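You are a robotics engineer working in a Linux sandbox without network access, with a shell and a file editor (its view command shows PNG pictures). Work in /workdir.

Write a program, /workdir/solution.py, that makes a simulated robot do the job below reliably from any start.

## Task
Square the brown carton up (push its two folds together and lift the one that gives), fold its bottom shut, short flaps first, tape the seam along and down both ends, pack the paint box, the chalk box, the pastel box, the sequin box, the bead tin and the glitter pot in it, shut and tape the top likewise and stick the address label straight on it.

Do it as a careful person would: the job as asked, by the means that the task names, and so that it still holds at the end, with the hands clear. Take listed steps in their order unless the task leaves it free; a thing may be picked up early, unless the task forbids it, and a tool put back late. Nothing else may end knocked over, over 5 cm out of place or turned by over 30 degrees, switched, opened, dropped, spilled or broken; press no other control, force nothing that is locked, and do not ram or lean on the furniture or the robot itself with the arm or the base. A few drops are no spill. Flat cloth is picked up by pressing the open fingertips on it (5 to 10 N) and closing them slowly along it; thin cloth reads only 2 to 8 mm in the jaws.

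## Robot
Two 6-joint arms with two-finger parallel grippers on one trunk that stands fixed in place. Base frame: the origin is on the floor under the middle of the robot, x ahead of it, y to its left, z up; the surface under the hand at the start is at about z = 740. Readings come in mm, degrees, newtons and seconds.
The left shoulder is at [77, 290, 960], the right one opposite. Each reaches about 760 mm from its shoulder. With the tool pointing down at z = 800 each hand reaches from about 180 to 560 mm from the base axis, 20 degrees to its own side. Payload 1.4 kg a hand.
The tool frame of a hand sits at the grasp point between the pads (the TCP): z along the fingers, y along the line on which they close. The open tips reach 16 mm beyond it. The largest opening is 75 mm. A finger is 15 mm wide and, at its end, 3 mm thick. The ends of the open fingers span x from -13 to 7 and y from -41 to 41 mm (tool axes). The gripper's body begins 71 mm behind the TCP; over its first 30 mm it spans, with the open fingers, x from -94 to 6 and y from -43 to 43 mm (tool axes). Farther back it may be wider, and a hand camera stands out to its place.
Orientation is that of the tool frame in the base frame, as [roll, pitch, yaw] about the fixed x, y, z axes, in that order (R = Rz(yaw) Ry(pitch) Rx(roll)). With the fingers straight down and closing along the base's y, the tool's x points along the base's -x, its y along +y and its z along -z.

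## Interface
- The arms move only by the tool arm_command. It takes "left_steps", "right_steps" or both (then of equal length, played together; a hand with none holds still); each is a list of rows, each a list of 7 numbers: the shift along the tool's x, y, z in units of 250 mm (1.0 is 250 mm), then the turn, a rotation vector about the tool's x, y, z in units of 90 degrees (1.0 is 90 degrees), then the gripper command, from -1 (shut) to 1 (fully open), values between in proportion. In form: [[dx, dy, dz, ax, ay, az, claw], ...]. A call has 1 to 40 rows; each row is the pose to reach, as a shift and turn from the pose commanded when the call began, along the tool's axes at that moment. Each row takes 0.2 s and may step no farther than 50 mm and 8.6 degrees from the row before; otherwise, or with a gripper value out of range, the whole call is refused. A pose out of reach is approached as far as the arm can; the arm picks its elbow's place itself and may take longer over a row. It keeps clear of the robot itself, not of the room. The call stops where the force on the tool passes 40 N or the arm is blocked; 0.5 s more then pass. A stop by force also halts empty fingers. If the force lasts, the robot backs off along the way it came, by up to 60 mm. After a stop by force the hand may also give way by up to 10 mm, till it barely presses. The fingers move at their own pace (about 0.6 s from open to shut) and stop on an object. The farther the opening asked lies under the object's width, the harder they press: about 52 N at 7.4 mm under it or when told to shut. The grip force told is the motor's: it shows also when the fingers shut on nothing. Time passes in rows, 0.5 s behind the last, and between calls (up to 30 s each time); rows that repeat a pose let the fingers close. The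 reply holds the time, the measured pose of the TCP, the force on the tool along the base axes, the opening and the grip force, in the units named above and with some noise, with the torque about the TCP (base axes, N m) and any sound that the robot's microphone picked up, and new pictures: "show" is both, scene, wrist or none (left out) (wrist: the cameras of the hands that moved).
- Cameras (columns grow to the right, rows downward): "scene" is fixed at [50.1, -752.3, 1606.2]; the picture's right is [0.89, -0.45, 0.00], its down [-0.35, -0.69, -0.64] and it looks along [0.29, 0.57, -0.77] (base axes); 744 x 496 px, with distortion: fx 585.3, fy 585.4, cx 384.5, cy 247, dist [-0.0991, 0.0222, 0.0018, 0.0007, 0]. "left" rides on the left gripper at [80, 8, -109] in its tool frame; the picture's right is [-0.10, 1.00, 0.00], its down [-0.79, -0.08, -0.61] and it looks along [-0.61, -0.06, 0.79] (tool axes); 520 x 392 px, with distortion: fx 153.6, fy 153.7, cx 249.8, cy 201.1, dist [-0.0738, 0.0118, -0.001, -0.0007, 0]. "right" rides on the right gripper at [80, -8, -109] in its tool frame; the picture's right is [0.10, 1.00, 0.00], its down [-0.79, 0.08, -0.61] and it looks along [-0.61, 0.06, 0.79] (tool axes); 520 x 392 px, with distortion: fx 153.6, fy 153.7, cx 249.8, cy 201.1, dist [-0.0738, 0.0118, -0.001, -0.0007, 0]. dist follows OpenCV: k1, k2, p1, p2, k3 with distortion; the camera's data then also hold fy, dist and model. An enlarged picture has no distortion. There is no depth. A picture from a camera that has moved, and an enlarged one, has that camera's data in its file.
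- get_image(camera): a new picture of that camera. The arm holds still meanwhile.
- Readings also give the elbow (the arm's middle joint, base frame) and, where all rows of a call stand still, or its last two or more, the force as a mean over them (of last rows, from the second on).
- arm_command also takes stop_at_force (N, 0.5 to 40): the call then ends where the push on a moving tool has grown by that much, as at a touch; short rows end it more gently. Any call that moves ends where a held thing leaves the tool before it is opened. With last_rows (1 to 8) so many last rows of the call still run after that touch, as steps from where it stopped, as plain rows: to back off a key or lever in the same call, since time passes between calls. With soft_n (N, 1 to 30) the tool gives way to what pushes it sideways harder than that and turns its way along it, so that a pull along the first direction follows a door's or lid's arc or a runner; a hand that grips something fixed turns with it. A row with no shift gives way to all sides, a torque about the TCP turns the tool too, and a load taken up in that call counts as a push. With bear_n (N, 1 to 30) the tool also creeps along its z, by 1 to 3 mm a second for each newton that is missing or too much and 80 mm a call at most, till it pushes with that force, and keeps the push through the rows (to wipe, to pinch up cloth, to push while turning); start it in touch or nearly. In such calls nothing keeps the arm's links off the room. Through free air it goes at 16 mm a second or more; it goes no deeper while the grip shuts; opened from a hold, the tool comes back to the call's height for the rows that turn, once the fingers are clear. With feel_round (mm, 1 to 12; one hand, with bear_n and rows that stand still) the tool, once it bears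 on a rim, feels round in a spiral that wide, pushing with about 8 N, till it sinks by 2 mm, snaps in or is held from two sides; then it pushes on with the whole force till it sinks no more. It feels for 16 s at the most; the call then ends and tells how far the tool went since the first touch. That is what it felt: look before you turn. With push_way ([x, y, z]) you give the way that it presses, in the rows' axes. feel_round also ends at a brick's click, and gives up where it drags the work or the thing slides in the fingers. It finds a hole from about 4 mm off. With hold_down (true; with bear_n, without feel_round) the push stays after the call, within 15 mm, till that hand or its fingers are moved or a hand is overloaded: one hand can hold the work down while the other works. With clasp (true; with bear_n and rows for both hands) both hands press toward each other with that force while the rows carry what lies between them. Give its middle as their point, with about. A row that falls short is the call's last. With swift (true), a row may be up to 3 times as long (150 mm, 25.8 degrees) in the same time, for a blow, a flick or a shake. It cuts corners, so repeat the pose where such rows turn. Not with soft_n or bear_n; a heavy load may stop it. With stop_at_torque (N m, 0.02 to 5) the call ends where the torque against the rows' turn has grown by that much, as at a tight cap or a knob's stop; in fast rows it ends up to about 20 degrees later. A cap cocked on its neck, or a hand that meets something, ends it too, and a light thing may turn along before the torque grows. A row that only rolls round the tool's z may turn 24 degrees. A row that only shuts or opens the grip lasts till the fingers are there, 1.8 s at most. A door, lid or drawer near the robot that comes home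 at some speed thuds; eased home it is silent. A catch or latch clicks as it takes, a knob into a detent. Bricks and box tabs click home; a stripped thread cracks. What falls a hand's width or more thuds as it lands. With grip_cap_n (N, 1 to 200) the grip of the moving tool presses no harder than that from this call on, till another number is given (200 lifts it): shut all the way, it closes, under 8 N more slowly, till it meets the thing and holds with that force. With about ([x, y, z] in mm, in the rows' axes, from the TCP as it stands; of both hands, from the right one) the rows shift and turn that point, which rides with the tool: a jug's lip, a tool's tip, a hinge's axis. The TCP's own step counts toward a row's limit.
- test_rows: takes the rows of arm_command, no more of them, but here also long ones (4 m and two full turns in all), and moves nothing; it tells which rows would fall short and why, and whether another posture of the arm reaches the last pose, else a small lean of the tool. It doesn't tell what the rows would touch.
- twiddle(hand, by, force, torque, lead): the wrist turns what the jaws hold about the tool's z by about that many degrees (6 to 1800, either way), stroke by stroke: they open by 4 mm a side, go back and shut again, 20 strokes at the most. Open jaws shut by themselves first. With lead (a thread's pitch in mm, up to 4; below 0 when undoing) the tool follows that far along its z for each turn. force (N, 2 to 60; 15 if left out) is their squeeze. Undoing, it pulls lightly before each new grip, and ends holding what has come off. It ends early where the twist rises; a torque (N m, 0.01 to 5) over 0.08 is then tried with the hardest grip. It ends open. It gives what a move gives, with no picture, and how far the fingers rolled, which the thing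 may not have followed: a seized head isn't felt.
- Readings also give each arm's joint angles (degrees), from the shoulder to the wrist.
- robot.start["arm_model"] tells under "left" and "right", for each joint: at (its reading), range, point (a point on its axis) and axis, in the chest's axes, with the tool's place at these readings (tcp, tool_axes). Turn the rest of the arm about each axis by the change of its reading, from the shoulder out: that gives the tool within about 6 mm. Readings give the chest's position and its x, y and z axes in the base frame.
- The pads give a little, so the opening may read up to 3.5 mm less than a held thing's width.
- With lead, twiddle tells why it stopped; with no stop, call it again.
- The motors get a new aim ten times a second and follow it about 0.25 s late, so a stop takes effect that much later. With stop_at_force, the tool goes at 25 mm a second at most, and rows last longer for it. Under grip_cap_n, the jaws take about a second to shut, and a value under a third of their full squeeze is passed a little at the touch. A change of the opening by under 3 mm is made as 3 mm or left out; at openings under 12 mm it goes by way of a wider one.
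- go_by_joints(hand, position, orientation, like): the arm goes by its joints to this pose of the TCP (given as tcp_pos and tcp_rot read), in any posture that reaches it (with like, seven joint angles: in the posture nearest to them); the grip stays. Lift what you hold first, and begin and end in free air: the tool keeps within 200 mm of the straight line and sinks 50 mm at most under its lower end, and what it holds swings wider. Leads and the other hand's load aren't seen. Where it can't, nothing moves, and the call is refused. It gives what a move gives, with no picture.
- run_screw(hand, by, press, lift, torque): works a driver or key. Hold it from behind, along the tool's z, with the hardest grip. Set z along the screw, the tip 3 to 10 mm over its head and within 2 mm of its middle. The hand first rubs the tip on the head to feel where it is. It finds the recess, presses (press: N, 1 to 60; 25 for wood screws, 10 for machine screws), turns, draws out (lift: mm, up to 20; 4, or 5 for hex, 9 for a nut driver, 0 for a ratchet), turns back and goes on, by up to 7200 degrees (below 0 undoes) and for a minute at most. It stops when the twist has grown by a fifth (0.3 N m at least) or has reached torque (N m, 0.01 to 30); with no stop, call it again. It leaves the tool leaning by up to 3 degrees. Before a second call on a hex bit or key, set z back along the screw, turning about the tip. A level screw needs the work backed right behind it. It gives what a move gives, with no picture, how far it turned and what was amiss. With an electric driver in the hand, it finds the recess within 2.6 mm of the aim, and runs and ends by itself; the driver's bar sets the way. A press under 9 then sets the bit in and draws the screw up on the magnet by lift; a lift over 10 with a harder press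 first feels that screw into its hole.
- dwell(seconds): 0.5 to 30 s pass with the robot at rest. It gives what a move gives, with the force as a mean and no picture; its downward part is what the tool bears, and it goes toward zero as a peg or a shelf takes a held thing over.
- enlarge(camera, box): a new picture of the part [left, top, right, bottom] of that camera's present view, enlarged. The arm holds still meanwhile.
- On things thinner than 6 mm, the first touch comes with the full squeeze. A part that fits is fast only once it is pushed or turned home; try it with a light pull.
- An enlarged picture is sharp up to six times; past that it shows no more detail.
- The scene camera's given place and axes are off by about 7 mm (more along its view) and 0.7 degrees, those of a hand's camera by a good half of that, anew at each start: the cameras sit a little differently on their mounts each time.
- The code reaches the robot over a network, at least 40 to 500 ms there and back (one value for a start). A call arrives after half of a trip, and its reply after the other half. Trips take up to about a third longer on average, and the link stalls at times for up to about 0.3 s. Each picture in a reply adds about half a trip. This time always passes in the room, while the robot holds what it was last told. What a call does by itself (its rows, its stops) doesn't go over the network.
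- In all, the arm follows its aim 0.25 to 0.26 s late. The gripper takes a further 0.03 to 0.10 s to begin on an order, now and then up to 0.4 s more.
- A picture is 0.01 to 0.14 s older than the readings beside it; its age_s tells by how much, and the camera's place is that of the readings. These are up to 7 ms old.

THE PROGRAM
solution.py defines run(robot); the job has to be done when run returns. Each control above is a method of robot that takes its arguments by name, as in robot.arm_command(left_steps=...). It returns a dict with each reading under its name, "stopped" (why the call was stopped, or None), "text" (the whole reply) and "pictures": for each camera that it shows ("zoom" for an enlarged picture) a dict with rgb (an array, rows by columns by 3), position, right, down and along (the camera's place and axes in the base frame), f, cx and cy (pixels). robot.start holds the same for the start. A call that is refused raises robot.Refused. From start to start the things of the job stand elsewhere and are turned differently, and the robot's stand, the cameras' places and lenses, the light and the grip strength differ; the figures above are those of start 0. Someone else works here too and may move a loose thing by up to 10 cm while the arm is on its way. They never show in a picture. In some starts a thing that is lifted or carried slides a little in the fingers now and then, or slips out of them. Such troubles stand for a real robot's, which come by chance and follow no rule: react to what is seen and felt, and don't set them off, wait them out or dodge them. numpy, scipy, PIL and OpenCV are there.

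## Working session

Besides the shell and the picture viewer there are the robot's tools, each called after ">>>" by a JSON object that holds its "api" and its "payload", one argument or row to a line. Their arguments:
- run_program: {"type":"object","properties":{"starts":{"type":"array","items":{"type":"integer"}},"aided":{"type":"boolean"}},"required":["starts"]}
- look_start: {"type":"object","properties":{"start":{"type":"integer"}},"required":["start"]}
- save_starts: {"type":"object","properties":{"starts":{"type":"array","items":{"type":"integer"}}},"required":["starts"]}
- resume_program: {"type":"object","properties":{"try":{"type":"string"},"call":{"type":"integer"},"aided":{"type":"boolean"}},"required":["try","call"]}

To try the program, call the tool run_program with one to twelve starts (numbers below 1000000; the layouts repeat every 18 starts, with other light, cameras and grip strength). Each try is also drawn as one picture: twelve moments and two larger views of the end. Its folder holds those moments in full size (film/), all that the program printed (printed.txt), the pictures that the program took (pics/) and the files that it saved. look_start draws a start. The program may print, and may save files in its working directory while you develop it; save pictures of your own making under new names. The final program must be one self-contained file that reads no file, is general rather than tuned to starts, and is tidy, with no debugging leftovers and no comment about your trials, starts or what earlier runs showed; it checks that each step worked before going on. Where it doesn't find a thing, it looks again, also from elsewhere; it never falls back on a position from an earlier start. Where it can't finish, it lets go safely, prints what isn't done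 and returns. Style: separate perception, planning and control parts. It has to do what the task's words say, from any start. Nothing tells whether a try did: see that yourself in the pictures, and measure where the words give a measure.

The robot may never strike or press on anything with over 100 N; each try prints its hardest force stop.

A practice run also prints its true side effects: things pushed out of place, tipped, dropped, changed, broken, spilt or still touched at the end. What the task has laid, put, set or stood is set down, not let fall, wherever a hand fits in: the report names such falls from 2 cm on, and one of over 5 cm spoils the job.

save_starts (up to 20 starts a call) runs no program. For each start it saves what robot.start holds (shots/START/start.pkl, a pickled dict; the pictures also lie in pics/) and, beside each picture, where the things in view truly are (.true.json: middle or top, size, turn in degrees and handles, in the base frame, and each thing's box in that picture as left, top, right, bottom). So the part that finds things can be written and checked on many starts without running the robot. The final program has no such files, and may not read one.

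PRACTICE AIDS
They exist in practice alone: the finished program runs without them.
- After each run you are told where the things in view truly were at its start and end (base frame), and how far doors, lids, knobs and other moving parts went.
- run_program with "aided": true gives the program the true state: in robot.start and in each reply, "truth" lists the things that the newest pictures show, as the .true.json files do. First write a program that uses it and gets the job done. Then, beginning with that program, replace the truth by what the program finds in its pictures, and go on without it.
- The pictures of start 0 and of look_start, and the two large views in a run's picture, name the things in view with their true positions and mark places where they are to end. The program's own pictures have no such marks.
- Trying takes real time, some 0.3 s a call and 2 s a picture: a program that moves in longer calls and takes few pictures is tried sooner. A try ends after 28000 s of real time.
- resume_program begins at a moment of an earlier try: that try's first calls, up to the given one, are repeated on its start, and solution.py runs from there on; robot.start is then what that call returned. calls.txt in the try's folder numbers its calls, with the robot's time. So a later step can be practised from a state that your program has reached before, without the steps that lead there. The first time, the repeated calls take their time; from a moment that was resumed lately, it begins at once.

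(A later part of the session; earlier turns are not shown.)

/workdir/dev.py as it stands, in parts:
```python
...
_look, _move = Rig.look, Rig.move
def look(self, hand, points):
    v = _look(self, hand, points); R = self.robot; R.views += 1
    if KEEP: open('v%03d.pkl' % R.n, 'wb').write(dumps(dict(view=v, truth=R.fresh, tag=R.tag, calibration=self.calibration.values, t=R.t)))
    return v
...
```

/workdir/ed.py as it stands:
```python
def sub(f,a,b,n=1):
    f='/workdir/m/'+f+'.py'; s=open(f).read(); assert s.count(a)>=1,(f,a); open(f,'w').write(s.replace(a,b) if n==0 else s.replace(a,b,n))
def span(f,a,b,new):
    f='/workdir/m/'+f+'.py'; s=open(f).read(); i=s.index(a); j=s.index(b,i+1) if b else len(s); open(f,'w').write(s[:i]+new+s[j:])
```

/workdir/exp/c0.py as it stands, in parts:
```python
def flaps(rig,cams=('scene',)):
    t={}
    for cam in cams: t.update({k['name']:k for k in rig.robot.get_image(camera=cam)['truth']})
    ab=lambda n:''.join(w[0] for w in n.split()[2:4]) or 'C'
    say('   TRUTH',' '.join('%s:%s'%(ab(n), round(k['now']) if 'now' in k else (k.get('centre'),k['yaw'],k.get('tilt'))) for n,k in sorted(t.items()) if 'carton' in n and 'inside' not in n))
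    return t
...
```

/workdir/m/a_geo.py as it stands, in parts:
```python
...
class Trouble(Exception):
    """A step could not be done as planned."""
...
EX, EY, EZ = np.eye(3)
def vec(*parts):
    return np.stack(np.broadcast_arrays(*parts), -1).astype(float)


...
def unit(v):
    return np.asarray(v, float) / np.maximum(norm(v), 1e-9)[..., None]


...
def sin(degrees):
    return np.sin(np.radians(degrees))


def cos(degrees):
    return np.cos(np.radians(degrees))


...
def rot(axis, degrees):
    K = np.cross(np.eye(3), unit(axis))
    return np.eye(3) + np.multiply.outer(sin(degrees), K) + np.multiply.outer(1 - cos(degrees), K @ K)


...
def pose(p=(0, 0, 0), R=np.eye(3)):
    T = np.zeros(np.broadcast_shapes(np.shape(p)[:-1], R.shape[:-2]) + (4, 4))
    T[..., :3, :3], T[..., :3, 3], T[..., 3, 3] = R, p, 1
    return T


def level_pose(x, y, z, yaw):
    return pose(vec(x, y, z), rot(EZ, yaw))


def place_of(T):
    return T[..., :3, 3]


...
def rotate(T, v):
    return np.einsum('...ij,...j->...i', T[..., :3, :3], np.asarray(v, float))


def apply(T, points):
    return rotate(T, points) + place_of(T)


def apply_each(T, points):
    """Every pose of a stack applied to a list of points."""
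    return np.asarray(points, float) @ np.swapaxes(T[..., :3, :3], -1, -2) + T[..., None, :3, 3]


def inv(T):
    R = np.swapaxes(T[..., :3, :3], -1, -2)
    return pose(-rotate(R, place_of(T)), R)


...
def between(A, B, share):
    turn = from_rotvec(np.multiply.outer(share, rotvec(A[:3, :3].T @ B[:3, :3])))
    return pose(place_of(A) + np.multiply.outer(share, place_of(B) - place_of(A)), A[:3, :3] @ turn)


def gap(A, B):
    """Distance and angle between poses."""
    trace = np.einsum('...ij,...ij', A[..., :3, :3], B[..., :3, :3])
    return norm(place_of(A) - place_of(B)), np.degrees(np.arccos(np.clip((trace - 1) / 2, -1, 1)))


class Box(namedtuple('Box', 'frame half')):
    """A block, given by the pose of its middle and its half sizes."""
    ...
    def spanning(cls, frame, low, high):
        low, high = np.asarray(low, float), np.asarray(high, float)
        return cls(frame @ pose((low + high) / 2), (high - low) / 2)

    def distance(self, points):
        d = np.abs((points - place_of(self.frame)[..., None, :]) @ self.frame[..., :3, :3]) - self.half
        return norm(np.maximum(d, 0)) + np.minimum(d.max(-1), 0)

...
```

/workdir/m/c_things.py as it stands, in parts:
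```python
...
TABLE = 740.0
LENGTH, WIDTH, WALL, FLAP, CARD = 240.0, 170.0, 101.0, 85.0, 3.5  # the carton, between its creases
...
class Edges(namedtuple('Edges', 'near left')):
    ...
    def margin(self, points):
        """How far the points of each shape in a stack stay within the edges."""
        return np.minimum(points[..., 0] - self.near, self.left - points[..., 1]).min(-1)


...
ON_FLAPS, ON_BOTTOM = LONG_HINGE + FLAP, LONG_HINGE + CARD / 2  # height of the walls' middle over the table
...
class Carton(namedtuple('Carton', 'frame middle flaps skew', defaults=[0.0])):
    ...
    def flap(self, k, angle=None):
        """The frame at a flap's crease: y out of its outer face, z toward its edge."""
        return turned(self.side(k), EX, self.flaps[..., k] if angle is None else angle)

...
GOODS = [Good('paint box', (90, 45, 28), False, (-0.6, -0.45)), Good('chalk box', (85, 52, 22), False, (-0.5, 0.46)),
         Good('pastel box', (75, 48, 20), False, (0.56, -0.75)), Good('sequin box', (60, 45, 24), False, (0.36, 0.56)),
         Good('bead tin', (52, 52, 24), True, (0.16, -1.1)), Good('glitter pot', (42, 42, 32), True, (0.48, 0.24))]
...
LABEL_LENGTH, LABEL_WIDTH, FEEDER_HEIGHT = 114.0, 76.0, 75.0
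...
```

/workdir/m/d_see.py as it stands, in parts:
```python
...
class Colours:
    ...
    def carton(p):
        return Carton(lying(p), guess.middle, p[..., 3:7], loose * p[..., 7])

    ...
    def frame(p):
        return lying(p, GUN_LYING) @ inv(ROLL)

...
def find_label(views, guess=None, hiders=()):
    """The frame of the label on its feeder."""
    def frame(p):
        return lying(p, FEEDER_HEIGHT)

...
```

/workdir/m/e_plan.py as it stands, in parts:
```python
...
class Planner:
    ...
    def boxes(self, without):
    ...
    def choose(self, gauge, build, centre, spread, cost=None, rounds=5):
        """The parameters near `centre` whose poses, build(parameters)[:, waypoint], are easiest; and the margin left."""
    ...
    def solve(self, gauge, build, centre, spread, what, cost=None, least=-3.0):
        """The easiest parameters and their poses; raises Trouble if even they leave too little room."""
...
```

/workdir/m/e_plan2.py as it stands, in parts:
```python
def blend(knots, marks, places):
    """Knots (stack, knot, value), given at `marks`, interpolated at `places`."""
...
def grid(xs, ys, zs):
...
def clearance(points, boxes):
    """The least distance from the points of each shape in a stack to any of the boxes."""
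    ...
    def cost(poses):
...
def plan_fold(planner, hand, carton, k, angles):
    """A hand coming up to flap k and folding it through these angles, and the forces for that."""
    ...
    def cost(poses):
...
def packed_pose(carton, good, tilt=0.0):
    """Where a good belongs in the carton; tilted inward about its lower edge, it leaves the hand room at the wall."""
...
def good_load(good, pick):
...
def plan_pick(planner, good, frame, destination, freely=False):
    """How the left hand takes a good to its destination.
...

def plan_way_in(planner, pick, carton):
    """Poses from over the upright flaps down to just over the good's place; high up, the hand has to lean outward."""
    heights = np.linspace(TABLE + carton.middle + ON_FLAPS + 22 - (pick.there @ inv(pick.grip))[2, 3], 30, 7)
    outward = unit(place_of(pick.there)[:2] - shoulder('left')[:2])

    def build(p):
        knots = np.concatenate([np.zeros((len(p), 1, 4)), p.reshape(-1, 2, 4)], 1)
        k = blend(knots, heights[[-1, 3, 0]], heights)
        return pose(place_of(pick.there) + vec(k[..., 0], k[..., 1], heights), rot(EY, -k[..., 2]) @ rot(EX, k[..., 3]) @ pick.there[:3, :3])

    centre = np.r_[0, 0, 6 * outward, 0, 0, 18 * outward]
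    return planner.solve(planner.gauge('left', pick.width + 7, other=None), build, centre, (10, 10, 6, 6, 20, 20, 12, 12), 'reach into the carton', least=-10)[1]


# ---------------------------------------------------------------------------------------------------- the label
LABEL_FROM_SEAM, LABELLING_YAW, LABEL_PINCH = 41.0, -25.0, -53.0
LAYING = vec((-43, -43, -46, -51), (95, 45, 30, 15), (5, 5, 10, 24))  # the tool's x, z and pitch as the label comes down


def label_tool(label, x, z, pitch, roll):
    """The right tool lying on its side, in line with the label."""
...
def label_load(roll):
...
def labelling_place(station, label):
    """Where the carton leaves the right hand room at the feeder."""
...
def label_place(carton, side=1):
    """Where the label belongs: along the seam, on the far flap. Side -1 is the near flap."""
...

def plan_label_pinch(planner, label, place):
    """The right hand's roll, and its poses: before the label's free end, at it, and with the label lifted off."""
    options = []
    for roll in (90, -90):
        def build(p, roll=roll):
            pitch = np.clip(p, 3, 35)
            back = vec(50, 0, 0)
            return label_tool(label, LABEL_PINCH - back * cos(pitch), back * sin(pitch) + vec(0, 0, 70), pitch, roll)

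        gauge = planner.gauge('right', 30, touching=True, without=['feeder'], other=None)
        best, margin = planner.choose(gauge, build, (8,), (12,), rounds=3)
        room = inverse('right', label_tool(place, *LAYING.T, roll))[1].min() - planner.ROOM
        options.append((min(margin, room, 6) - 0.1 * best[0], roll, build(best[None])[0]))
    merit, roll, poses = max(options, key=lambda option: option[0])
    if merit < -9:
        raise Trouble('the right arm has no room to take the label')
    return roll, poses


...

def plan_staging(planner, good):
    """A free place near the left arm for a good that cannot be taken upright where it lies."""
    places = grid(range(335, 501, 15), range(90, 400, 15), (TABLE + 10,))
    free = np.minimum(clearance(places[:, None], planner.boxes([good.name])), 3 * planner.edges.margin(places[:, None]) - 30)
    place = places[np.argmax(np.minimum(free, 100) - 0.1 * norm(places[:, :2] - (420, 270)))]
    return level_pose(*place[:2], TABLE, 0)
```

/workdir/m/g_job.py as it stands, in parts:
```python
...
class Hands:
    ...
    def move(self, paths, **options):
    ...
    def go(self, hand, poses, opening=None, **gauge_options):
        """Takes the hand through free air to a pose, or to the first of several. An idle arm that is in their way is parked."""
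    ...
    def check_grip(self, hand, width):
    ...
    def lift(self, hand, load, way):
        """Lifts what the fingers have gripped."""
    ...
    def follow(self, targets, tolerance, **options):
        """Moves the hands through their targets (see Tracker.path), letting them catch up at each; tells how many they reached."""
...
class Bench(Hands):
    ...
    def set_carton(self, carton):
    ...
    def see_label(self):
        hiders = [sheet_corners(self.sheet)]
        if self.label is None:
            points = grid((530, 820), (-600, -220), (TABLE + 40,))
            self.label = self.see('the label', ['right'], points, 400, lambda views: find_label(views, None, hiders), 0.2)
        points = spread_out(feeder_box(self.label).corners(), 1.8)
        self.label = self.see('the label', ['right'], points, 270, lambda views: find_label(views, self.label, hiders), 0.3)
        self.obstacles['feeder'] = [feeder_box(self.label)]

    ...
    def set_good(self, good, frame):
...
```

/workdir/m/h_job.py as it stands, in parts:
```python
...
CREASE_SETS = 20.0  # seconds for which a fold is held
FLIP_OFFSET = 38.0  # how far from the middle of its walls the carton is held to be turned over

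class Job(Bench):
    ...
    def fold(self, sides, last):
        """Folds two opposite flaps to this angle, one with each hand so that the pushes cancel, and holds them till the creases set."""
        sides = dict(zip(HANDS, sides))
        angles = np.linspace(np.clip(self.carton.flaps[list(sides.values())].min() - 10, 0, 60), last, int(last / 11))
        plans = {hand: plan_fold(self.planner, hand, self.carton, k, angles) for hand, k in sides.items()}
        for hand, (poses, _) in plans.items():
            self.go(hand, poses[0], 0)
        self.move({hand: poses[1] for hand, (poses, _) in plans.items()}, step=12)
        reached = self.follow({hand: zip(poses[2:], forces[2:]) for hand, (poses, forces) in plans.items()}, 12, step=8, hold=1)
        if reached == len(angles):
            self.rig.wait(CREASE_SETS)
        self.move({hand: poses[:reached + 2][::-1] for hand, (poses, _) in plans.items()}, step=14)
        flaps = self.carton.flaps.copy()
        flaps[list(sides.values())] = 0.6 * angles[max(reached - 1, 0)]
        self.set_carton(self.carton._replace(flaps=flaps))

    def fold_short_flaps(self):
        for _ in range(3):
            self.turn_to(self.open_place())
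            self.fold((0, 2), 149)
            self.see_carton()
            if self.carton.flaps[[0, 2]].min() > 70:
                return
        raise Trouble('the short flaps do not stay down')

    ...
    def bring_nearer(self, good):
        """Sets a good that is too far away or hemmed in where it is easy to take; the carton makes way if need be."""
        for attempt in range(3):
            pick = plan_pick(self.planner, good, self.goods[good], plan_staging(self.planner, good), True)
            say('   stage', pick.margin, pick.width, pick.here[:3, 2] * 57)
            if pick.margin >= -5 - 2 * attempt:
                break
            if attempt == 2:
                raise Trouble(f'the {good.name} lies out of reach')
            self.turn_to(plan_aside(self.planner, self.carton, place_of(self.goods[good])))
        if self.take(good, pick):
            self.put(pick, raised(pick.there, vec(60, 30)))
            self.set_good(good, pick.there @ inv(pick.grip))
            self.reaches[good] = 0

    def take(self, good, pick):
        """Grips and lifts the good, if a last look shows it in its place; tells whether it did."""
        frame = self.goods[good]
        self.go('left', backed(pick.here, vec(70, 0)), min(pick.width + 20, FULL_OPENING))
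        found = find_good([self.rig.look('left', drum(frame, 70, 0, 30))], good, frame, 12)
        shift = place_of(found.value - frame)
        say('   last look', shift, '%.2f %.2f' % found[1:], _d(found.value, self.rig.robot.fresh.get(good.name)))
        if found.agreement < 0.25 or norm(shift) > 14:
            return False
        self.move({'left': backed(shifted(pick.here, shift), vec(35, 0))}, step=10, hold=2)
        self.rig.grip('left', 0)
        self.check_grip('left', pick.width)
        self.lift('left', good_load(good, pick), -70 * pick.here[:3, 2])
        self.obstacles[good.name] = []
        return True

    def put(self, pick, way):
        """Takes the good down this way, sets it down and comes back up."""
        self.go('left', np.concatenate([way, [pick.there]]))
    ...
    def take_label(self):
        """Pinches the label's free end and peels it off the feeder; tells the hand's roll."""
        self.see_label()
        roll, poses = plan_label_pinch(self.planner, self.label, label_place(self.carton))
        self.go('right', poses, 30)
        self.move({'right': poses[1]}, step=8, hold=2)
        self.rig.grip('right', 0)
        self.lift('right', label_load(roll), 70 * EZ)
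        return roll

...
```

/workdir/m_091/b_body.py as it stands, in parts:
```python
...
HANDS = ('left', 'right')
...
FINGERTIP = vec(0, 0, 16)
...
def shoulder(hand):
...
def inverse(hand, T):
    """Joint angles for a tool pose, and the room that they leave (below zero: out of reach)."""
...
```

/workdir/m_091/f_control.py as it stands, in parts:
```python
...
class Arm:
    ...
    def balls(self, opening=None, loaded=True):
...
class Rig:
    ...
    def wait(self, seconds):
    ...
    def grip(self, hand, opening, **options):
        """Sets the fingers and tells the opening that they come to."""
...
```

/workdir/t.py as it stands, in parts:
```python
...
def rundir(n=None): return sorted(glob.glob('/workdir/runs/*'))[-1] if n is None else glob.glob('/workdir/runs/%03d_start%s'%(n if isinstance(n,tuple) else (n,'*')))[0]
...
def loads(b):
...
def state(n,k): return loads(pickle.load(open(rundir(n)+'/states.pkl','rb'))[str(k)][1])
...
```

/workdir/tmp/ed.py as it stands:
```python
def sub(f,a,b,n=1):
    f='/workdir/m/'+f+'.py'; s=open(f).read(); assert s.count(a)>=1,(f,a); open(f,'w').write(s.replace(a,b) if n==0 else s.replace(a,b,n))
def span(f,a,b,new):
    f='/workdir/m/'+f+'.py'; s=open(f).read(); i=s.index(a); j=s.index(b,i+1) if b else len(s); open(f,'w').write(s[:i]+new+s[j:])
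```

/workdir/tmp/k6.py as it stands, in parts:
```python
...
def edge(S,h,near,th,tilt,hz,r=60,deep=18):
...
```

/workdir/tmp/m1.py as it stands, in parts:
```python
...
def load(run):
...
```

```bash
cd /workdir; grep -n "^LENGTH\|^WIDTH\|ON_FLAPS.*=\|CARD.*=" m/c_things.py | head -4; grep -n "def boxes" -B12 -A14 m/c_things.py | sed -n 30,75p; cat > tmp/w2.py <<'E'
from t import *
for s,k in ((85,1),(86,1),(72,1),(83,0),(83,1),(83,2),(80,4),(87,0)):
    S=pickle.load(open(rundir((92,s))+'/states.pkl','rb')); good=GOODS[k]
    j=loads(S[str(8+k)][1])[0]; j2=loads(S[str(9+k)][1])[0]
    j.set_carton(j2.carton); j.obstacles['packed']=j2.obstacles['packed']; j.set_good(good,j2.goods[good])
    if s==86:
        j.set_good(good,level_pose(220.6,123.1,TABLE,160.7)); j.set_carton(j.carton._replace(frame=level_pose(322.1,-105.8,TABLE,-28.4)))
    pick=plan_pick(j.planner,good,j.goods[good],packed_pose(j.carton,good,9))
    j.obstacles[good.name]=[]; j.arms['left'].load=good_load(good,pick)
    way=plan_way_in(j.planner,pick,j.carton)
    fine=np.concatenate([between(way[i],way[i+1],np.array([0,.5])) for i in range(6)]+[way[-1:],pick.there[None]])
    b=j.arms['left'].balls(pick.width+7,False); P=apply_each(inv(j.carton.frame)@fine,b[:,:3])
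    print(s,good.name,'%.0f'%pick.margin,'there',place_of(inv(j.carton.frame)@pick.there),'z',rotate(inv(j.carton.frame),pick.there[:3,2])*57,'x',rotate(inv(j.carton.frame),pick.there[:3,0]).round(1))
    for name,idx in (('link',[16,17,18,19,20]),('cam',[-1])):
        p=P[:,idx]; r=b[idx,3]; gapy=(LENGTH-CARD)/2-np.abs(p[...,1])-r
        print('   ',name,' '.join('%d:%d'%(z,g) for z,g in zip((p[...,2]-r).min(1),gapy.min(1))))
E
./py - < tmp/w2.py
```

```text
3:LENGTH, WIDTH, WALL, FLAP, CARD = 240.0, 170.0, 101.0, 85.0, 3.5  # the carton, between its creases
33:ON_FLAPS, ON_BOTTOM = LONG_HINGE + FLAP, LONG_HINGE + CARD / 2  # height of the walls' middle over the table
70-
71-    def flap_box(self, k, angle=None):
72-        half = (LENGTH if k % 2 else WIDTH - 8) / 2 - 1
73-        return Box.spanning(self.flap(k, angle), (-half, -CARD / 2, 0), (half, CARD / 2, FLAP))
74-
75-    def wall_boxes(self):
76-        halves = [(LENGTH if k % 2 else WIDTH) / 2 + CARD / 2 for k in range(4)]
77-        walls = [Box.spanning(self.side(k), (-h, -CARD / 2, -self.middle - (LONG_HINGE if k % 2 else SHORT_HINGE)), (h, CARD / 2, 0))
78-                 for k, h in enumerate(halves)]
79-        return walls + [Box.spanning(self.frame, (-WIDTH / 2, -LENGTH / 2, 0), (WIDTH / 2, LENGTH / 2, 2 * CARD))] * (self.middle < ON_FLAPS)
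80-
81:    def boxes(self):
82-        return self.wall_boxes() + [self.flap_box(k) for k in range(4)]
83-
84-    def facing(self, yaw):
85-        """The same carton, described by whichever of its two frames is nearer to this yaw."""
86-        if abs(wrap(yaw_of(self.frame) - yaw)) <= 90:
87-            return self
88-        return self._replace(frame=turned(self.frame, EZ, 180), flaps=np.roll(self.flaps, 2))
89-
90-
91-# ------------------------------------------------------------------------------- the goods, the gun and the label
92-def drum(frame, radius, low, high):
93-    """Corners of a cylinder about a frame's z."""
94-    angles = np.arange(0, 360, 15)[:, None]
95-    return apply_each(frame, vec(radius * cos(angles), radius * sin(angles), vec(low, high)).reshape(-1, 3))
85 chalk box -6 there [-33.   13.3  33.4] z [ -8.9  -6.8 -55.9] x [ 0.  -1.   0.1]
    link 257:-9 246:-8 235:-6 223:-5 212:-4 199:-2 185:-1 171:-1 156:-1 142:-1 127:-1 113:-1 98:-1 68:-1
    cam 349:55 334:53 319:50 304:48 289:45 274:42 259:40 244:40 229:39 214:39 199:39 185:39 170:38 140:38
86 chalk box -7 there [-33.1   0.3  33.4] z [ -8.9 -13.3 -54.7] x [ 0.  -1.   0.2]
    link 245:-6 234:-4 223:-3 212:-1 199:0 185:2 171:3 157:3 143:3 129:3 115:3 101:3 87:3 57:3
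    cam 354:62 340:59 325:56 311:53 296:50 281:47 265:44 251:43 236:43 221:42 206:42 192:41 177:41 147:41
72 chalk box -3 there [-32.5  10.1  33.3] z [ -9.1  -2.7 -56.2] x [-0.1 -1.   0.1]
    link 262:-5 251:-3 240:-2 229:0 217:1 203:3 189:5 175:5 160:5 146:5 132:4 118:4 104:4 74:4
    cam 346:47 331:44 316:41 301:38 286:35 270:32 254:28 239:28 225:28 210:27 195:27 180:26 165:26 135:26
83 paint box -2 there [ 32.4 -13.8  34.5] z [  8.4  -9.6 -55.6] x [ 0.1  1.  -0.2]
    link 284:25 272:24 259:23 246:22 233:21 220:20 207:19 193:19 179:19 166:18 152:18 138:17 124:17 94:17
    cam 299:-5 287:-4 275:-2 263:-1 251:0 239:0 227:1 213:2 200:2 187:3 173:3 160:4 146:4 116:4
83 chalk box -4 there [-33.    4.7  33.4] z [ -8.9  -0.4 -56.3] x [-0. -1.  0.]
    link 270:7 258:8 246:8 234:9 222:9 210:10 195:10 180:11 166:11 152:12 137:12 123:13 108:13 78:13
    cam 338:27 324:26 310:25 296:24 281:23 266:22 252:21 237:20 222:19 207:18 192:17 177:16 162:15 132:15
83 pastel box -1 there [-31.9   6.7  54.4] z [ -9.   -1.3 -56.3] x [-0. -1.  0.]
    link 270:2 259:3 248:4 238:4 227:5 216:6 204:7 191:7 179:8 166:8 153:9 141:9 128:10 98:10
    cam 339:33 326:32 314:31 302:30 289:28 276:27 263:26 250:25 237:24 224:23 211:21 197:20 184:19 154:19
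80 bead tin -4 there [31.1  0.  86. ] z [  9.  -15.3 -54.2] x [-0.  -1.   0.3]
    link 232:-3 225:-3 217:-2 210:-1 203:-1 195:0 188:0 179:0 171:0 162:0 153:0 145:1 136:1 106:1
    cam 341:58 333:56 324:55 316:54 307:52 298:51 289:50 280:49 270:48 260:48 251:47 241:46 231:46 201:46
87 paint box -2 there [ 32.4 -12.7  34.5] z [  8.4  -9.2 -55.6] x [ 0.1  1.  -0.2]
    link 283:25 271:24 258:23 245:22 232:21 219:21 206:20 192:19 179:19 165:19 151:18 137:18 124:17 94:17
    cam 301:-5 289:-4 277:-3 264:-1 252:0 240:0 228:1 214:1 201:2 187:2 174:3 160:3 147:4 117:4
```

```bash
cd /workdir; cp -r m m_092; ./py - <<'E'
from ed import *
import re
# grip cap
sub('f_control','''    def look(self, hand, points):''','''    def shut(self, hand, squeeze=200):
        """Shuts the fingers with no more than this force, and tells the opening that they come to."""
        return self.grip(hand, 0, grip_cap_n=squeeze)

    def look(self, hand, points):''')
for f in ('g_job','h_job'):
    p=f'/workdir/m/{f}.py'; s=open(p).read()
    s,n=re.subn(r"rig\.grip\(([\w']+), 0\)",r"rig.shut(\1)",s); print(f,n); open(p,'w').write(s)
sub('h_job','''        self.rig.shut('left')
        self.check_grip('left', pick.width)
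        self.lift(''','''        self.rig.shut('left', GOODS_BEAR)
        self.check_grip('left', pick.width)
        self.lift(''')
sub('h_job','''FLIP_OFFSET =''','''GOODS_BEAR = 35.0  # newtons of grip
FLIP_OFFSET =''')
# way in
span('e_plan2','def plan_way_in','# ---------------------------------------------------------------------------------------------------- the label','''def plan_way_in(planner, pick, carton):
    """Poses from over the upright flaps down to just over the good's place.

    High up, the hand has to lean outward. It fills the carton's length, so it is given more room where it passes the short flaps' edges.
    """
    heights = np.linspace(TABLE + carton.middle + ON_FLAPS + 22 - (pick.there @ inv(pick.grip))[2, 3], 30, 13)
    outward = unit(place_of(pick.there)[:2] - shoulder('left')[:2])
    edges = [Box.spanning(carton.flap(k), (-WIDTH / 2, -9, FLAP - 10), (WIDTH / 2, 9, FLAP)) for k in (0, 2)]

    def build(p):
        knots = np.concatenate([np.zeros((len(p), 1, 4)), p.reshape(-1, 2, 4)], 1)
        k = blend(knots, heights[[-1, 6, 0]], heights)
        axes = rot(EY, -k[..., 2]) @ rot(EX, k[..., 3]) @ pick.there[:3, :3]
        return pose(place_of(pick.there) + vec(k[..., 0], k[..., 1], heights), axes)

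    gauge, centre = planner.gauge('left', pick.width + 7, boxes=edges, other=None), np.r_[0, 0, 6 * outward, 0, 0, 18 * outward]
    return planner.solve(gauge, build, centre, (10, 10, 6, 6, 20, 20, 12, 12), 'reach into the carton', least=-10)[1]


''')
sub('h_job','''        self.check_grip('left', pick.width)
        self.move({'left': way[1:]}, step=12, turn=3, hold=1)
        self.check_grip('left', pick.width)
''','''        self.check_grip('left', pick.width)
        for first in range(1, len(way), 4):
            self.move({'left': way[first:first + 4]}, step=12, turn=3, hold=1)
            self.check_grip('left', pick.width)
            if gap(self.arms['left'].tool, self.arms['left'].goal)[0] > 20:
                raise Trouble('the left hand is caught on its way down')
''')
# staging
sub('e_plan2','''def plan_staging(planner, good):
    """A free place near the left arm for a good that cannot be taken upright where it lies."""
    places = grid(range(335, 501, 15), range(90, 400, 15), (TABLE + 10,))
    free = np.minimum(clearance(places[:, None], planner.boxes([good.name])), 3 * planner.edges.margin(places[:, None]) - 30)''',
'''def plan_staging(planner, good, keep_clear):
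    """A free place near the left arm for a good that cannot be taken upright where it lies."""
    places = grid(range(335, 501, 15), range(90, 400, 15), (TABLE + 10,))
    free = clearance(places[:, None], planner.boxes([good.name]) + keep_clear)
    free = np.minimum(free, 3 * planner.edges.margin(places[:, None]) - 30)''')
sub('h_job','''        for attempt in range(3):
            pick = plan_pick(self.planner, good, self.goods[good], plan_staging(self.planner, good), True)''','''        carton = self.carton.boxes()
        for attempt in range(3):
            pick = plan_pick(self.planner, good, self.goods[good], plan_staging(self.planner, good, carton), True)''')
# folding
span('h_job','        sides = dict(zip(HANDS, sides))','    def fold_short_flaps','''        sides, flaps = list(sides), self.carton.flaps.copy()
        angles = np.linspace(np.clip(flaps[sides] - 10, 0, 60), last, int(last / 11))
        plans = {hand: plan_fold(self.planner, hand, self.carton, k, own) for hand, k, own in zip(HANDS, sides, angles.T)}
        for hand, (poses, _) in plans.items():
            self.go(hand, poses[0], 0)
        self.move({hand: poses[1] for hand, (poses, _) in plans.items()}, step=12)
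        reached = self.follow({hand: zip(poses[2:], forces[2:]) for hand, (poses, forces) in plans.items()}, 12, step=8, hold=1)
        if reached == len(angles):
            self.rig.wait(CREASE_SETS)
        self.move({hand: poses[:reached + 2][::-1] for hand, (poses, _) in plans.items()}, step=14)
        flaps[sides] = 0.6 * angles[max(reached - 1, 0)]
        self.set_carton(self.carton._replace(flaps=flaps))

''')
# label
sub('g_job',"find_label(views, None, hiders), 0.2)","find_label(views, None, hiders), 0.35)")
sub('g_job',"find_label(views, self.label, hiders), 0.3)","find_label(views, self.label, hiders), 0.5)")
span('e_plan2','def plan_label_pinch','        gauge = planner.gauge(\'right\', 30, touching=True, without=[\'feeder\']','''def plan_label_pinch(planner, label, place):
    """The right hand's roll, and its poses: before the label's free end, round it, risen to shut, and with the label lifted off.

    The label's end is stiff, so the sloping fingers rise till their line meets the feeder where the label can bend.
    """
    options, stiff = [], LABEL_PINCH + LABEL_LENGTH / 6
    for roll in (90, -90):
        def build(p, roll=roll):
            pitch = np.clip(p, 3, 35)
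            x, back = LABEL_PINCH - vec(0, 0, stiff, stiff), vec(50, 0, -stiff, -stiff)
            return label_tool(label, x - back * cos(pitch), back * sin(pitch) + vec(0, 0, 0, 60), pitch, roll)

''')
sub('h_job','''        self.move({'right': poses[1]}, step=8, hold=2)
        self.rig.shut('right')
        self.lift('right', label_load(roll), 70 * EZ)''','''        self.move({'right': poses[1]}, step=8, hold=2)
        self.move({'right': poses[2]}, step=5, hold=2)
        self.rig.shut('right')
        self.lift('right', label_load(roll), 60 * EZ)''')
E
sed -n 130,160p m/e_plan2.py; cat > tmp/w3.py <<'E'
from t import *
for s in (80,83,79):
    j=state((92,s),18)[0]; j.set_carton(j.carton._replace(frame=labelling_place(j.station,j.label)))
    roll,P=plan_label_pinch(j.planner,j.label,label_place(j.carton))
    print(s,roll,apply(inv(j.label)@P,FINGERTIP).round(),np.degrees(np.arcsin(-P[0,2,2])))
E
./py - < tmp/w3.py;  sed -i 's/for i in range(6)\]+\[way\[-1:\],/for i in range(12)]+[way[-1:],/; s/np.array(\[0,.5\])/np.array([0.])/' tmp/w2.py; time ./py - < tmp/w2.py
```

```text
g_job 2
h_job 8
    return planner.solve(gauge, build, (spin, 12, 12, 12, 12), (25, 13, 13, 13, 13), 'clasp the carton')[1]


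# --------------------------------------------------------------------------------------------------- the flaps
def crease_torque(angles):
    """N mm that it takes to fold a flap on."""
    return np.interp(angles, (0, 15, 90, 150), (0, 240, 360, 370))


def plan_fold(planner, hand, carton, k, angles):
    """A hand coming up to flap k and folding it through these angles, and the forces for that."""
    angles = np.r_[angles[0], angles[0], angles]
    radii, side = np.interp(angles, (0, 90, 140), (68, 61, 58)), carton.side(k)
    flaps = carton.flap(k, angles)
    points = apply(flaps, vec(0, 4, radii))
    points[:2] += rotate(side, ((0, 35, 60), (0, 16, 4)))
    inward = heading(-side[:3, 1])
    nominal = vec(0.5 * inward - 35 * SIDE[hand], np.interp(angles, (0, 90, 150), (22, 48, 72)), 0)
    middle = -(WIDTH if k % 2 else LENGTH) / 2
    others_half = Box.spanning(side, (-130, middle - 80, 0), (130, middle + 9, 220))
    others = [carton.flap_box(j) for j in range(4) if j % 2 != k % 2] + [others_half]

    def build(p):
        return tip_at(points, tool_axes(nominal + blend(p.reshape(-1, 3, 3), (0, 75, 150), angles)))

    gauge = planner.gauge(hand, 0, touching=True, without=['carton'], boxes=carton.wall_boxes() + others + [carton.flap_box(k, angles)], other=None)
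    poses = planner.solve(gauge, build, np.zeros(9), (16, 9, 25) * 3, 'fold a flap')[1]
    return poses, -flaps[:, :3, 1] * (crease_torque(angles) / radii)[:, None]


def plan_pinch(planner, hand, moving, k, along, other=None):
80 90 [[-81.  -0.  20.]
 [-40.  -0.  -9.]
 [-34.  -0.  10.]
 [-34.  -0.  70.]] 35.0
83 90 [[-81.   0.  20.]
 [-40.   0.  -9.]
 [-34.   0.  10.]
 [-34.   0.  70.]] 35.0
79 90 [[-82.  -0.  18.]
 [-39.  -0.  -8.]
 [-34.  -0.  10.]
 [-34.  -0.  70.]] 31.988145296905557
85 chalk box -6 there [-33.   13.3  33.4] z [ -8.9  -6.8 -55.9] x [ 0.  -1.   0.1]
    link 259:-11 248:-6 237:-1 227:3 215:8 202:13 188:18 173:15 158:11 143:8 128:5 113:2 98:-1 68:-1
    cam 348:56 333:49 318:43 303:37 287:31 272:25 256:19 241:22 227:25 213:28 198:32 184:35 170:38 140:38
86 chalk box -7 there [-33.1   0.3  33.4] z [ -8.9 -13.3 -54.7] x [ 0.  -1.   0.2]
    link 246:-6 235:-3 224:0 213:3 201:7 187:10 173:14 158:12 144:10 130:9 116:7 101:5 87:3 57:3
    cam 354:62 339:57 325:52 310:47 295:42 280:37 264:32 250:33 235:35 221:36 206:38 191:39 177:41 147:41
72 chalk box -3 there [-32.5  10.1  33.3] z [ -9.1  -2.7 -56.2] x [-0.1 -1.   0.1]
    link 261:-4 252:0 242:4 233:8 222:12 209:17 196:21 181:18 166:15 150:13 135:10 119:7 104:4 74:4
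    cam 345:46 330:40 314:33 298:26 282:20 265:13 248:7 234:10 220:13 206:16 193:20 179:23 165:26 135:26
83 paint box -2 there [ 32.4 -13.8  34.5] z [  8.4  -9.6 -55.6] x [ 0.1  1.  -0.2]
    link 285:27 272:24 258:21 245:19 231:16 217:14 203:12 190:12 177:13 164:14 151:15 137:16 124:17 94:17
    cam 299:-6 288:-4 277:-1 265:1 254:4 242:7 231:10 217:9 203:8 189:7 175:6 161:5 146:4 116:4
83 chalk box -4 there [-33.    4.7  33.4] z [ -8.9  -0.4 -56.3] x [-0. -1.  0.]
    link 269:4 257:6 246:7 234:8 223:10 211:11 197:12 183:12 168:13 153:13 138:13 123:13 108:13 78:13
    cam 340:32 325:29 311:27 296:25 281:22 265:20 250:18 235:17 221:17 206:17 191:16 176:16 162:15 132:15
83 pastel box -1 there [-31.9   6.7  54.4] z [ -9.   -1.3 -56.3] x [-0. -1.  0.]
    link 271:3 261:5 251:7 240:9 230:11 220:13 209:15 195:14 182:14 168:13 155:12 141:11 128:10 98:10
    cam 337:31 325:28 312:25 299:23 286:20 273:17 260:14 247:15 235:16 222:17 210:18 197:19 184:19 154:19Traceback (most recent call last):
  File "<stdin>", line 10, in <module>
  File "/workdir/m/e_plan2.py", line 370, in plan_way_in
    return planner.solve(gauge, build, centre, (10, 10, 6, 6, 20, 20, 12, 12), 'reach into the carton', least=-10)[1]
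           ~~~~~~~~~~~~~^^^^^^^^^^^^^^^^^^^^^^^^^^^^^^^^^^^^^^^^^^^^^^^^^^^^^^^^^^^^^^^^^^^^^^^^^^^^^^^^^^^^^^^^^^
  File "/workdir/m/e_plan.py", line 111, in solve
    raise NoRoom(f'the {gauge.hand} arm has no room to {what}')
t.NoRoom: the left arm has no room to reach into the carton

real	0m30.884s
user	0m29.759s
sys	0m1.116s
```

```bash
cd /workdir; ./py - <<'E'
from ed import *
span('e_plan2',"    edges = [Box.spanning(carton.flap(k), (-WIDTH / 2, -9","    def build(p):\n        knots = np.concatenate([np.zeros((len(p), 1, 4))",'''    gauge = planner.gauge('left', pick.width + 7, other=None)
    edges = [Box.spanning(carton.flap(k), (-WIDTH / 2, -CARD / 2, FLAP - 10), (WIDTH / 2, CARD / 2, FLAP)) for k in (0, 2)]

    def tightness(poses):
        centres = apply_each(poses, gauge.carried[:, :3])
        return 1.5 * np.maximum(13 - np.min([edge.distance(centres) - gauge.carried[:, 3] for edge in edges], (0, 2, 3)), 0)

''')
sub('e_plan2','''    gauge, centre = planner.gauge('left', pick.width + 7, boxes=edges, other=None), np.r_[0, 0, 6 * outward, 0, 0, 18 * outward]
    return planner.solve(gauge, build, centre, (10, 10, 6, 6, 20, 20, 12, 12), 'reach into the carton', least=-10)[1]''',
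'''    centre = np.r_[0, 0, 6 * outward, 0, 0, 18 * outward]
    return planner.solve(gauge, build, centre, (10, 10, 6, 6, 20, 20, 12, 12), 'reach into the carton', tightness, -10)[1]''')
E
cat >> tmp/w2.py <<'E'
    print('    room',inverse('left',fine)[1].round())
E
time ./py - < tmp/w2.py | cut -c1-130
```

```text
85 chalk box -6 there [-33.   13.3  33.4] z [ -8.9  -6.8 -55.9] x [ 0.  -1.   0.1]
    link 258:-10 247:-5 237:-1 227:3 216:7 203:12 189:16 174:13 159:10 144:7 129:4 113:1 98:-1 68:-1
    cam 346:53 331:48 317:42 302:36 286:31 271:25 255:19 241:23 226:26 212:29 198:32 184:35 170:38 140:38
    room [15. 14. 13. 12. 11. 10. 10. 10. 11. 11. 12. 12. 13. 13.]
86 chalk box -7 there [-33.1   0.3  33.4] z [ -8.9 -13.3 -54.7] x [ 0.  -1.   0.2]
    link 242:-7 232:-3 222:0 212:4 199:8 187:13 174:17 159:15 145:12 131:10 116:8 102:5 87:3 57:3
    cam 356:67 341:60 326:54 311:47 295:40 280:34 263:27 249:30 235:32 220:34 206:36 191:39 177:41 147:41
    room [11. 10. 10.  9.  8.  7.  7.  7.  7.  8.  8.  8.  9.  9.]
72 chalk box -3 there [-32.5  10.1  33.3] z [ -9.1  -2.7 -56.2] x [-0.1 -1.   0.1]
    link 259:-15 249:-8 240:-2 230:3 220:9 207:15 195:21 180:18 165:15 149:13 134:10 119:7 104:4 74:4
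    cam 348:59 332:50 316:42 300:33 284:25 267:17 250:9 236:11 222:14 208:17 193:20 179:23 165:26 135:26
    room [14. 13. 12. 11.  9.  8.  7.  8.  8.  9.  9.  9. 10. 10.]
83 paint box -2 there [ 32.4 -13.8  34.5] z [  8.4  -9.6 -55.6] x [ 0.1  1.  -0.2]
    link 284:24 271:22 257:20 244:19 231:17 217:15 204:13 190:14 177:14 164:15 151:16 137:16 124:17 94:17
    cam 300:-4 288:-2 277:0 266:1 254:4 242:6 231:8 217:7 203:7 189:6 175:6 160:5 146:4 116:4
    room [29. 28. 27. 27. 25. 24. 23. 23. 23. 23. 23. 23. 22. 24.]
83 chalk box -4 there [-33.    4.7  33.4] z [ -8.9  -0.4 -56.3] x [-0. -1.  0.]
    link 270:7 258:8 246:9 234:10 222:11 209:12 195:13 180:13 166:13 151:13 137:13 122:13 108:13 78:13
    cam 339:29 325:27 311:25 296:24 282:22 267:20 252:19 237:18 222:18 207:17 192:17 177:16 162:15 132:15
    room [18. 18. 18. 18. 17. 17. 17. 17. 18. 19. 19. 19. 19. 19.]
83 pastel box -1 there [-31.9   6.7  54.4] z [ -9.   -1.3 -56.3] x [-0. -1.  0.]
    link 270:6 260:8 250:10 240:11 230:13 220:15 209:16 195:15 182:14 168:13 155:12 141:11 128:10 98:10
    cam 339:29 326:26 313:24 300:21 286:18 273:16 259:13 247:14 235:15 222:16 209:17 197:18 184:19 154:19
    room [18. 18. 18. 17. 16. 16. 15. 15. 16. 16. 17. 17. 17. 20.]
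80 bead tin -4 there [31.1  0.  86. ] z [  9.  -15.3 -54.2] x [-0.  -1.   0.3]
    link 232:-3 225:-3 217:-2 210:-1 203:-1 195:0 188:0 179:0 171:0 162:0 153:0 145:1 136:1 106:1
    cam 341:58 333:56 324:55 316:54 307:52 298:51 289:50 280:49 270:48 260:48 251:47 241:46 231:46 201:46
    room [22. 22. 22. 21. 21. 21. 21. 21. 21. 21. 21. 21. 21. 21.]
87 paint box -2 there [ 32.4 -12.7  34.5] z [  8.4  -9.2 -55.6] x [ 0.1  1.  -0.2]
    link 282:25 269:23 256:21 243:19 230:18 217:16 204:14 190:15 177:15 164:16 150:16 137:17 124:17 94:17
    cam 299:-5 288:-3 277:-1 266:0 254:3 243:5 231:7 217:6 203:6 189:5 175:5 161:4 147:4 117:4
    room [28. 27. 26. 25. 23. 22. 20. 20. 20. 20. 20. 20. 19. 21.]
real	0m30.497s
user	0m29.418s
sys	0m1.044s
```

```bash
cd /workdir; grep -n "^def search" -A22 m/a_geo.py; sed -n 1,5p m/e_plan2.py; cat > tmp/w4.py <<'E'
from t import *
s,k=80,4
S=pickle.load(open(rundir((92,s))+'/states.pkl','rb')); good=GOODS[k]
j=loads(S[str(8+k)][1])[0]; j2=loads(S[str(9+k)][1])[0]
j.set_carton(j2.carton); j.obstacles['packed']=j2.obstacles['packed']; j.set_good(good,j2.goods[good])
pick=plan_pick(j.planner,good,j.goods[good],packed_pose(j.carton,good,9))
j.obstacles[good.name]=[]; j.arms['left'].load=good_load(good,pick)
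def solve(gauge,build,centre,spread,what,cost,least):
    y=-j.carton.frame[:2,1]
    for d in (0,5,10,15):
        p=centre+np.r_[d*y,0,0,d*y,0,0]; P=build(p[None]); q,r=inverse('left',P)
        print(d,gauge(q)[0].round(),cost(P))
    print(j.planner.choose(gauge,build,centre,spread,cost,7), centre)
    return 0,0
j.planner.solve=solve
plan_way_in(j.planner,pick,j.carton)
E
./py - < tmp/w4.py
```

```text
163:def search(merit, centre, spread, rounds=5, count=160, seed=0):
164-    """Cross-entropy search for the parameters of highest merit; gives them and their merit."""
165-    random = np.random.default_rng(seed)
166-    best, scatter = np.asarray(centre, float), np.diag(spread).astype(float)
167-    mean = best
168-    for _ in range(rounds):
169-        tried = np.vstack([best, mean, mean + random.standard_normal((count, len(scatter))) @ scatter])
170-        merits = merit(tried)
171-        order = np.argsort(-merits)[:count // 8]
172-        best, mean = tried[order[0]], tried[order].mean(0)
173-        scatter = np.vstack([0.85 * (tried[order] - mean) / np.sqrt(len(order)), 0.4 * scatter])
174-    return best, merits[order[0]]
175-
176-
def blend(knots, marks, places):
    """Knots (stack, knot, value), given at `marks`, interpolated at `places`."""
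    return np.einsum('kw,nkc->nwc', [np.interp(places, marks, one) for one in np.eye(len(marks))], knots)


0 [26. 20. 15. 12. 12.  9.  6.  3.  2. -0. -2. -4. -4.] [17.5]
5 [26. 20. 15. 12. 12.  9.  7.  5.  3.  2. -1. -3. -4.] [17.5]
10 [26. 20. 15. 12. 12.  9.  7.  5.  3.  2.  1. -2. -4.] [17.5]
15 [26. 20. 15. 12. 12.  9.  7.  5.  3.  2.  1. -1. -4.] [17.5]
(array([  0. ,   0. ,   4.4,  -4.1,   0. ,   0. ,  13.2, -12.3]), -4.199435071059273) [  0.    0.    4.4  -4.1   0.    0.   13.2 -12.3]
```

```bash
cd /workdir; ./py - <<'E'
from ed import *
sub('e_plan2','''        return 1.5 * np.maximum(13 - np.min([edge.distance(centres) - gauge.carried[:, 3] for edge in edges], (0, 2, 3)), 0)
''','''        room = np.min([edge.distance(centres) - gauge.carried[:, 3] for edge in edges], (0, 3))
        return 0.6 * np.maximum(14 - room, 0).sum(-1)
''')
E
./py - < tmp/w2.py | grep -v room | cut -c1-120 | grep -A2 "^80\|^87\|^85"; cat dev.py | head -120
```

```text
85 chalk box -6 there [-33.   13.3  33.4] z [ -8.9  -6.8 -55.9] x [ 0.  -1.   0.1]
    link 258:-13 248:-7 239:-1 229:4 218:10 205:16 193:22 177:18 162:14 146:11 130:7 114:2 98:-1 68:-1
    cam 350:60 334:52 318:43 302:35 285:27 268:19 251:11 238:15 224:20 211:24 197:29 183:34 170:38 140:38
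--
80 bead tin -4 there [31.1  0.  86. ] z [  9.  -15.3 -54.2] x [-0.  -1.   0.3]
    link 233:-3 228:0 222:5 217:9 212:13 207:18 201:22 190:18 180:15 169:11 158:8 147:4 136:1 106:1
    cam 341:57 332:50 323:44 313:37 303:31 293:24 283:18 274:22 266:27 257:32 249:36 240:41 231:46 201:46
87 paint box -2 there [ 32.4 -12.7  34.5] z [  8.4  -9.2 -55.6] x [ 0.1  1.  -0.2]
    link 283:24 269:22 255:19 241:17 227:14 212:12 198:10 185:11 173:12 161:13 148:15 136:16 124:17 94:17
    cam 301:-4 290:-1 280:1 270:4 259:7 248:10 237:14 222:12 207:10 192:9 177:7 162:5 147:4 117:4


# ---------------------------------------------------------------- development only
import pickle, io, traceback, base64, zlib, time, os
np.set_printoptions(precision=1, suppress=True, linewidth=170)
_logf = open('dev.txt', 'w')
def say(*a): print(*a, file=_logf, flush=True)
RESUMES = []; RESUME = None; UNTIL = None; VERBOSE = False; KEEP = True
class _P(pickle.Pickler):
    def persistent_id(self, o):
        if isinstance(o, Rec): return '#robot'
        if isinstance(o, type) and globals().get(o.__name__) is o and o.__module__ == Trouble.__module__: return o.__name__
def dumps(o):
    b = io.BytesIO(); _P(b).dump(o); return b.getvalue()
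def loads(b, robot=None):
    u = pickle.Unpickler(io.BytesIO(b))
    class U(pickle.Unpickler):
        def persistent_load(self, n): return robot if n == '#robot' else globals()[n]
    return U(io.BytesIO(b)).load()
class Rec:
    def __init__(self, robot):
        self.robot, self.start, self.Refused = robot, robot.start, robot.Refused
        self.n = RESUME[0] if RESUME else 0; self.truth = {}; self.truth_seen = {}; self.fresh = {}; self.log = []; self.states = {}; self.t = 0; self.views = 0; self.tag = ''
        self.note(robot.start)
    def note(self, r):
        self.t = r.get('t', self.t)
        if r.get('pictures'):
            self.fresh = {k['name']: k for k in r.get('truth') or []}; self.truth.update(self.fresh); self.truth_seen.update(self.fresh)
    def __getattr__(self, name):
        f = getattr(self.robot, name)
        def g(**kw):
            try: r = f(**kw)
            except self.Refused as e: say('  REFUSED', name, e); raise
            self.n += 1; self.note(r)
            if name not in ('enlarge', 'get_image'):
                extra = [l for l in r['text'].split('\n') if not l.startswith(('stops so far', 't:', 'left_', 'right_', 'chest', 'left joints', 'right joints', 'truth'))]
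                if extra and not extra[0].startswith('heard: rip'): say('  !', self.n, name, ' | '.join(extra)[:260])
            self.log.append((self.n, name, kw, {k: v for k, v in r.items() if k not in ('pictures', 'truth')}))
            return r
        return g
_look, _move = Rig.look, Rig.move
def look(self, hand, points):
    v = _look(self, hand, points); R = self.robot; R.views += 1
    if KEEP: open('v%03d.pkl' % R.n, 'wb').write(dumps(dict(view=v, truth=R.fresh, tag=R.tag, calibration=self.calibration.values, t=R.t)))
    return v
def move(self, paths, **kw):
    s = _move(self, paths, **kw)
    if VERBOSE:
        for h in paths:
            a = self.arms[h]
            say('  mv', self.robot.n, h[0], a.tip.round(), 'err', (a.tip - apply(a.goal, FINGERTIP)).round(), '%.0fd' % gap(a.tool, a.goal)[1], 'F', a.force.round(), 'w', a.wrench[:3].round(), 'o', a.opening)
    return s
Rig.look, Rig.move = look, move
def tcarton(t):
    ab=lambda n:''.join(w[0] for w in n.split()[2:4]); o=''
    a,b=t.get('brown carton left wall'),t.get('brown carton right wall'); k=t.get('brown carton')
    if k: o+="T%s "%k.get("tilt")
    if a and b: a,b=vec(*a['centre']),vec(*b['centre']); o+='mid %s yaw %.1f '%((a+b)/2,heading(a-b)-90)
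    return o+' '.join('%s:%.0f'%(ab(n),k['now']) for n,k in sorted(t.items()) if 'carton' in n and 'now' in k and 'back wall' not in n and 'right wall' not in n)
def peek(job,cams=('scene',)):
    t={}
    for c in cams: t.update({k['name']:k for k in job.rig.robot.get_image(camera=c).get('truth') or []})
    say('   PEEK',job.rig.robot.n,tcarton(t)); return t
def snap(job,at,size=400,cam='scene'):
    R=job.rig.robot; p=R.start['pictures'].get('scene') or R.get_image(camera='scene')['pictures']['scene']; l=apply(inv(camera_pose(p)),at); u=l[:2]/l[2]*p['f']+(p['cx'],p['cy']); h=size/2*p['f']/l[2]*vec(1.5,1); u=np.clip(u,h,(744,496)-h)
    cv2.imwrite('snap%04d.png'%R.n,R.enlarge(camera='scene',box=[int(v) for v in(*(u-h),*(u+h))])['pictures']['zoom']['rgb'][:,:,::-1])
def _wrap(name,report):
    f=getattr(Bench,name)
    def g(self,*a,**k):
        R=self.rig.robot; R.truth_seen={}; r=f(self,*a,**k); say('  SEE',R.n,name[4:],report(self,R.truth_seen,*a)); return r
    setattr(Bench,name,g)
def _d(frame,k,turn=0): return str(np.r_[place_of(frame)[:2]-k['centre'][:2],wrap(yaw_of(frame)-k['yaw']-turn,180)]) if k else '-'
_wrap('see_tube',lambda j,t:'%s %.0f | %s'%(flat_place(j.tube.frame),j.tube.shear,tcarton(t)))
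_wrap('see_carton',lambda j,t,*a:'%s %s sk %.0f | %s'%(flat_place(j.carton.frame),j.carton.flaps.round(),j.carton.skew,tcarton(t)))
_wrap('see_gun',lambda j,t:'%s err %s'%(flat_place(j.gun),_d(j.gun@pose((-141.5,50.5,0)),t.get('red tape gun'))))
_wrap('see_label',lambda j,t:'%s err %s'%(flat_place(j.label),_d(j.label,t.get('address label'),90)))
_wrap('see_good',lambda j,t,g:'%s %s err %s'%(g.name,flat_place(j.goods[g]),_d(j.goods[g],t.get(g.name))))
_locate=locate; SCORES=[]
def locate(*a,**k):
    f=_locate(*a,**k)
    if VERBOSE or (f.agreement<0.6 and len(f.value)!=3): say('     fit',f.value.round(),'%.2f %.2f'%f[1:])
    return f
class FRESH: pass
FRESH = FRESH(); FRESH.packed = []; FRESH.reaches = dict.fromkeys(GOODS, 0); FRESH.label_laid = False
def checkpoint(job, name, index):
    R = job.rig.robot; R.states[name] = (R.n, dumps((job, index, R.truth))); pickle.dump(R.states, open('states.pkl', 'wb'))
def run(robot):
    global RESUME, UNTIL
    if RESUMES:
        RESUME = min(RESUMES, key=lambda r: sum(norm(place_of(a.read) - robot.start.get(h + '_tcp_pos', place_of(a.read))) for h, a in loads(zlib.decompress(base64.b64decode(r[1])))[0].arms.items()))
        UNTIL = RESUME[2] or UNTIL
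    robot = Rec(robot); first = k = 0; t0 = time.time()
    if RESUME: job, first, robot.truth = loads(zlib.decompress(base64.b64decode(RESUME[1])), robot)
    else: job = Job(robot)
    for _a in job.arms.values(): vars(_a).setdefault('way_back', None)
    if 'edges' not in vars(job.planner): job.planner.edges = Edges(*min([(539, -149, 155, 310), (577, -144, 200, 315), (603, -63, 195, 415), (646, 9, 245, 465), (641, -166, 245, 310), (567, 19, 200, 500), (619, 52, 195, 515), (702, -91, 295, 365), (658, -2, 295, 460), (588, -90, 195, 365), (588, -40, 200, 415), (546, 6, 160, 465), (633, 8, 245, 510), (537, -95, 160, 365), (538, -140, 155, 315), (598, 10, 245, 415), (665, -60, 245, 415), (626, 40, 245, 515)], key=lambda r: norm(place_of(job.sheet)[:2] - r[:2]))[2:]) if job.sheet is not None else None
    for _k, _v in vars(Job.__new__(Job) if 0 else FRESH).items(): vars(job).setdefault(_k, _v)
    try:
        steps = job.steps()
        for k in range(first, len(steps)):
            checkpoint(job, str(k), k); robot.tag = str(k)
            if UNTIL is not None and k >= UNTIL: break
            say('== %d %s  call %d t %.0f real %.0f' % (k, steps[k][0], robot.n, robot.t, time.time() - t0))
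            if not job.attempt(*steps[k]): checkpoint(job, 'e', k); return
        else: checkpoint(job, str(len(steps)), len(steps))
        if 'experiment' in globals(): experiment(job); checkpoint(job, 'x', k)
    except Exception: say(traceback.format_exc()); print('EXC', traceback.format_exc()[-300:]); checkpoint(job, 'e', k)
    finally:
        say('== end call %d t %.0f real %.0f views %d' % (robot.n, robot.t, time.time() - t0, robot.views)); pickle.dump(robot.log, open('log.pkl', 'wb'))
def folds(job):
    t={}
    for c in ('right','left'): t.update({k['name']:k for k in job.rig.robot.get_image(camera=c).get('truth') or []})
    o=[]
    for h,n in (('right','brown carton right wall'),('left','brown carton left wall')):
        k=t.get(n)
        if k: p=vec(*k['pivot']); p=2*vec(*k['centre'])-p if h=='right' else p; o.append('%s %s s=%.1f'%(h[0],apply(inv(job.arms[h].tool),p).round(),k['now']))
    say('    FOLDS',*o)
WATCH = None; SNAP = 0
_hmove = Hands.move
def hmove(self, paths, **k):
```

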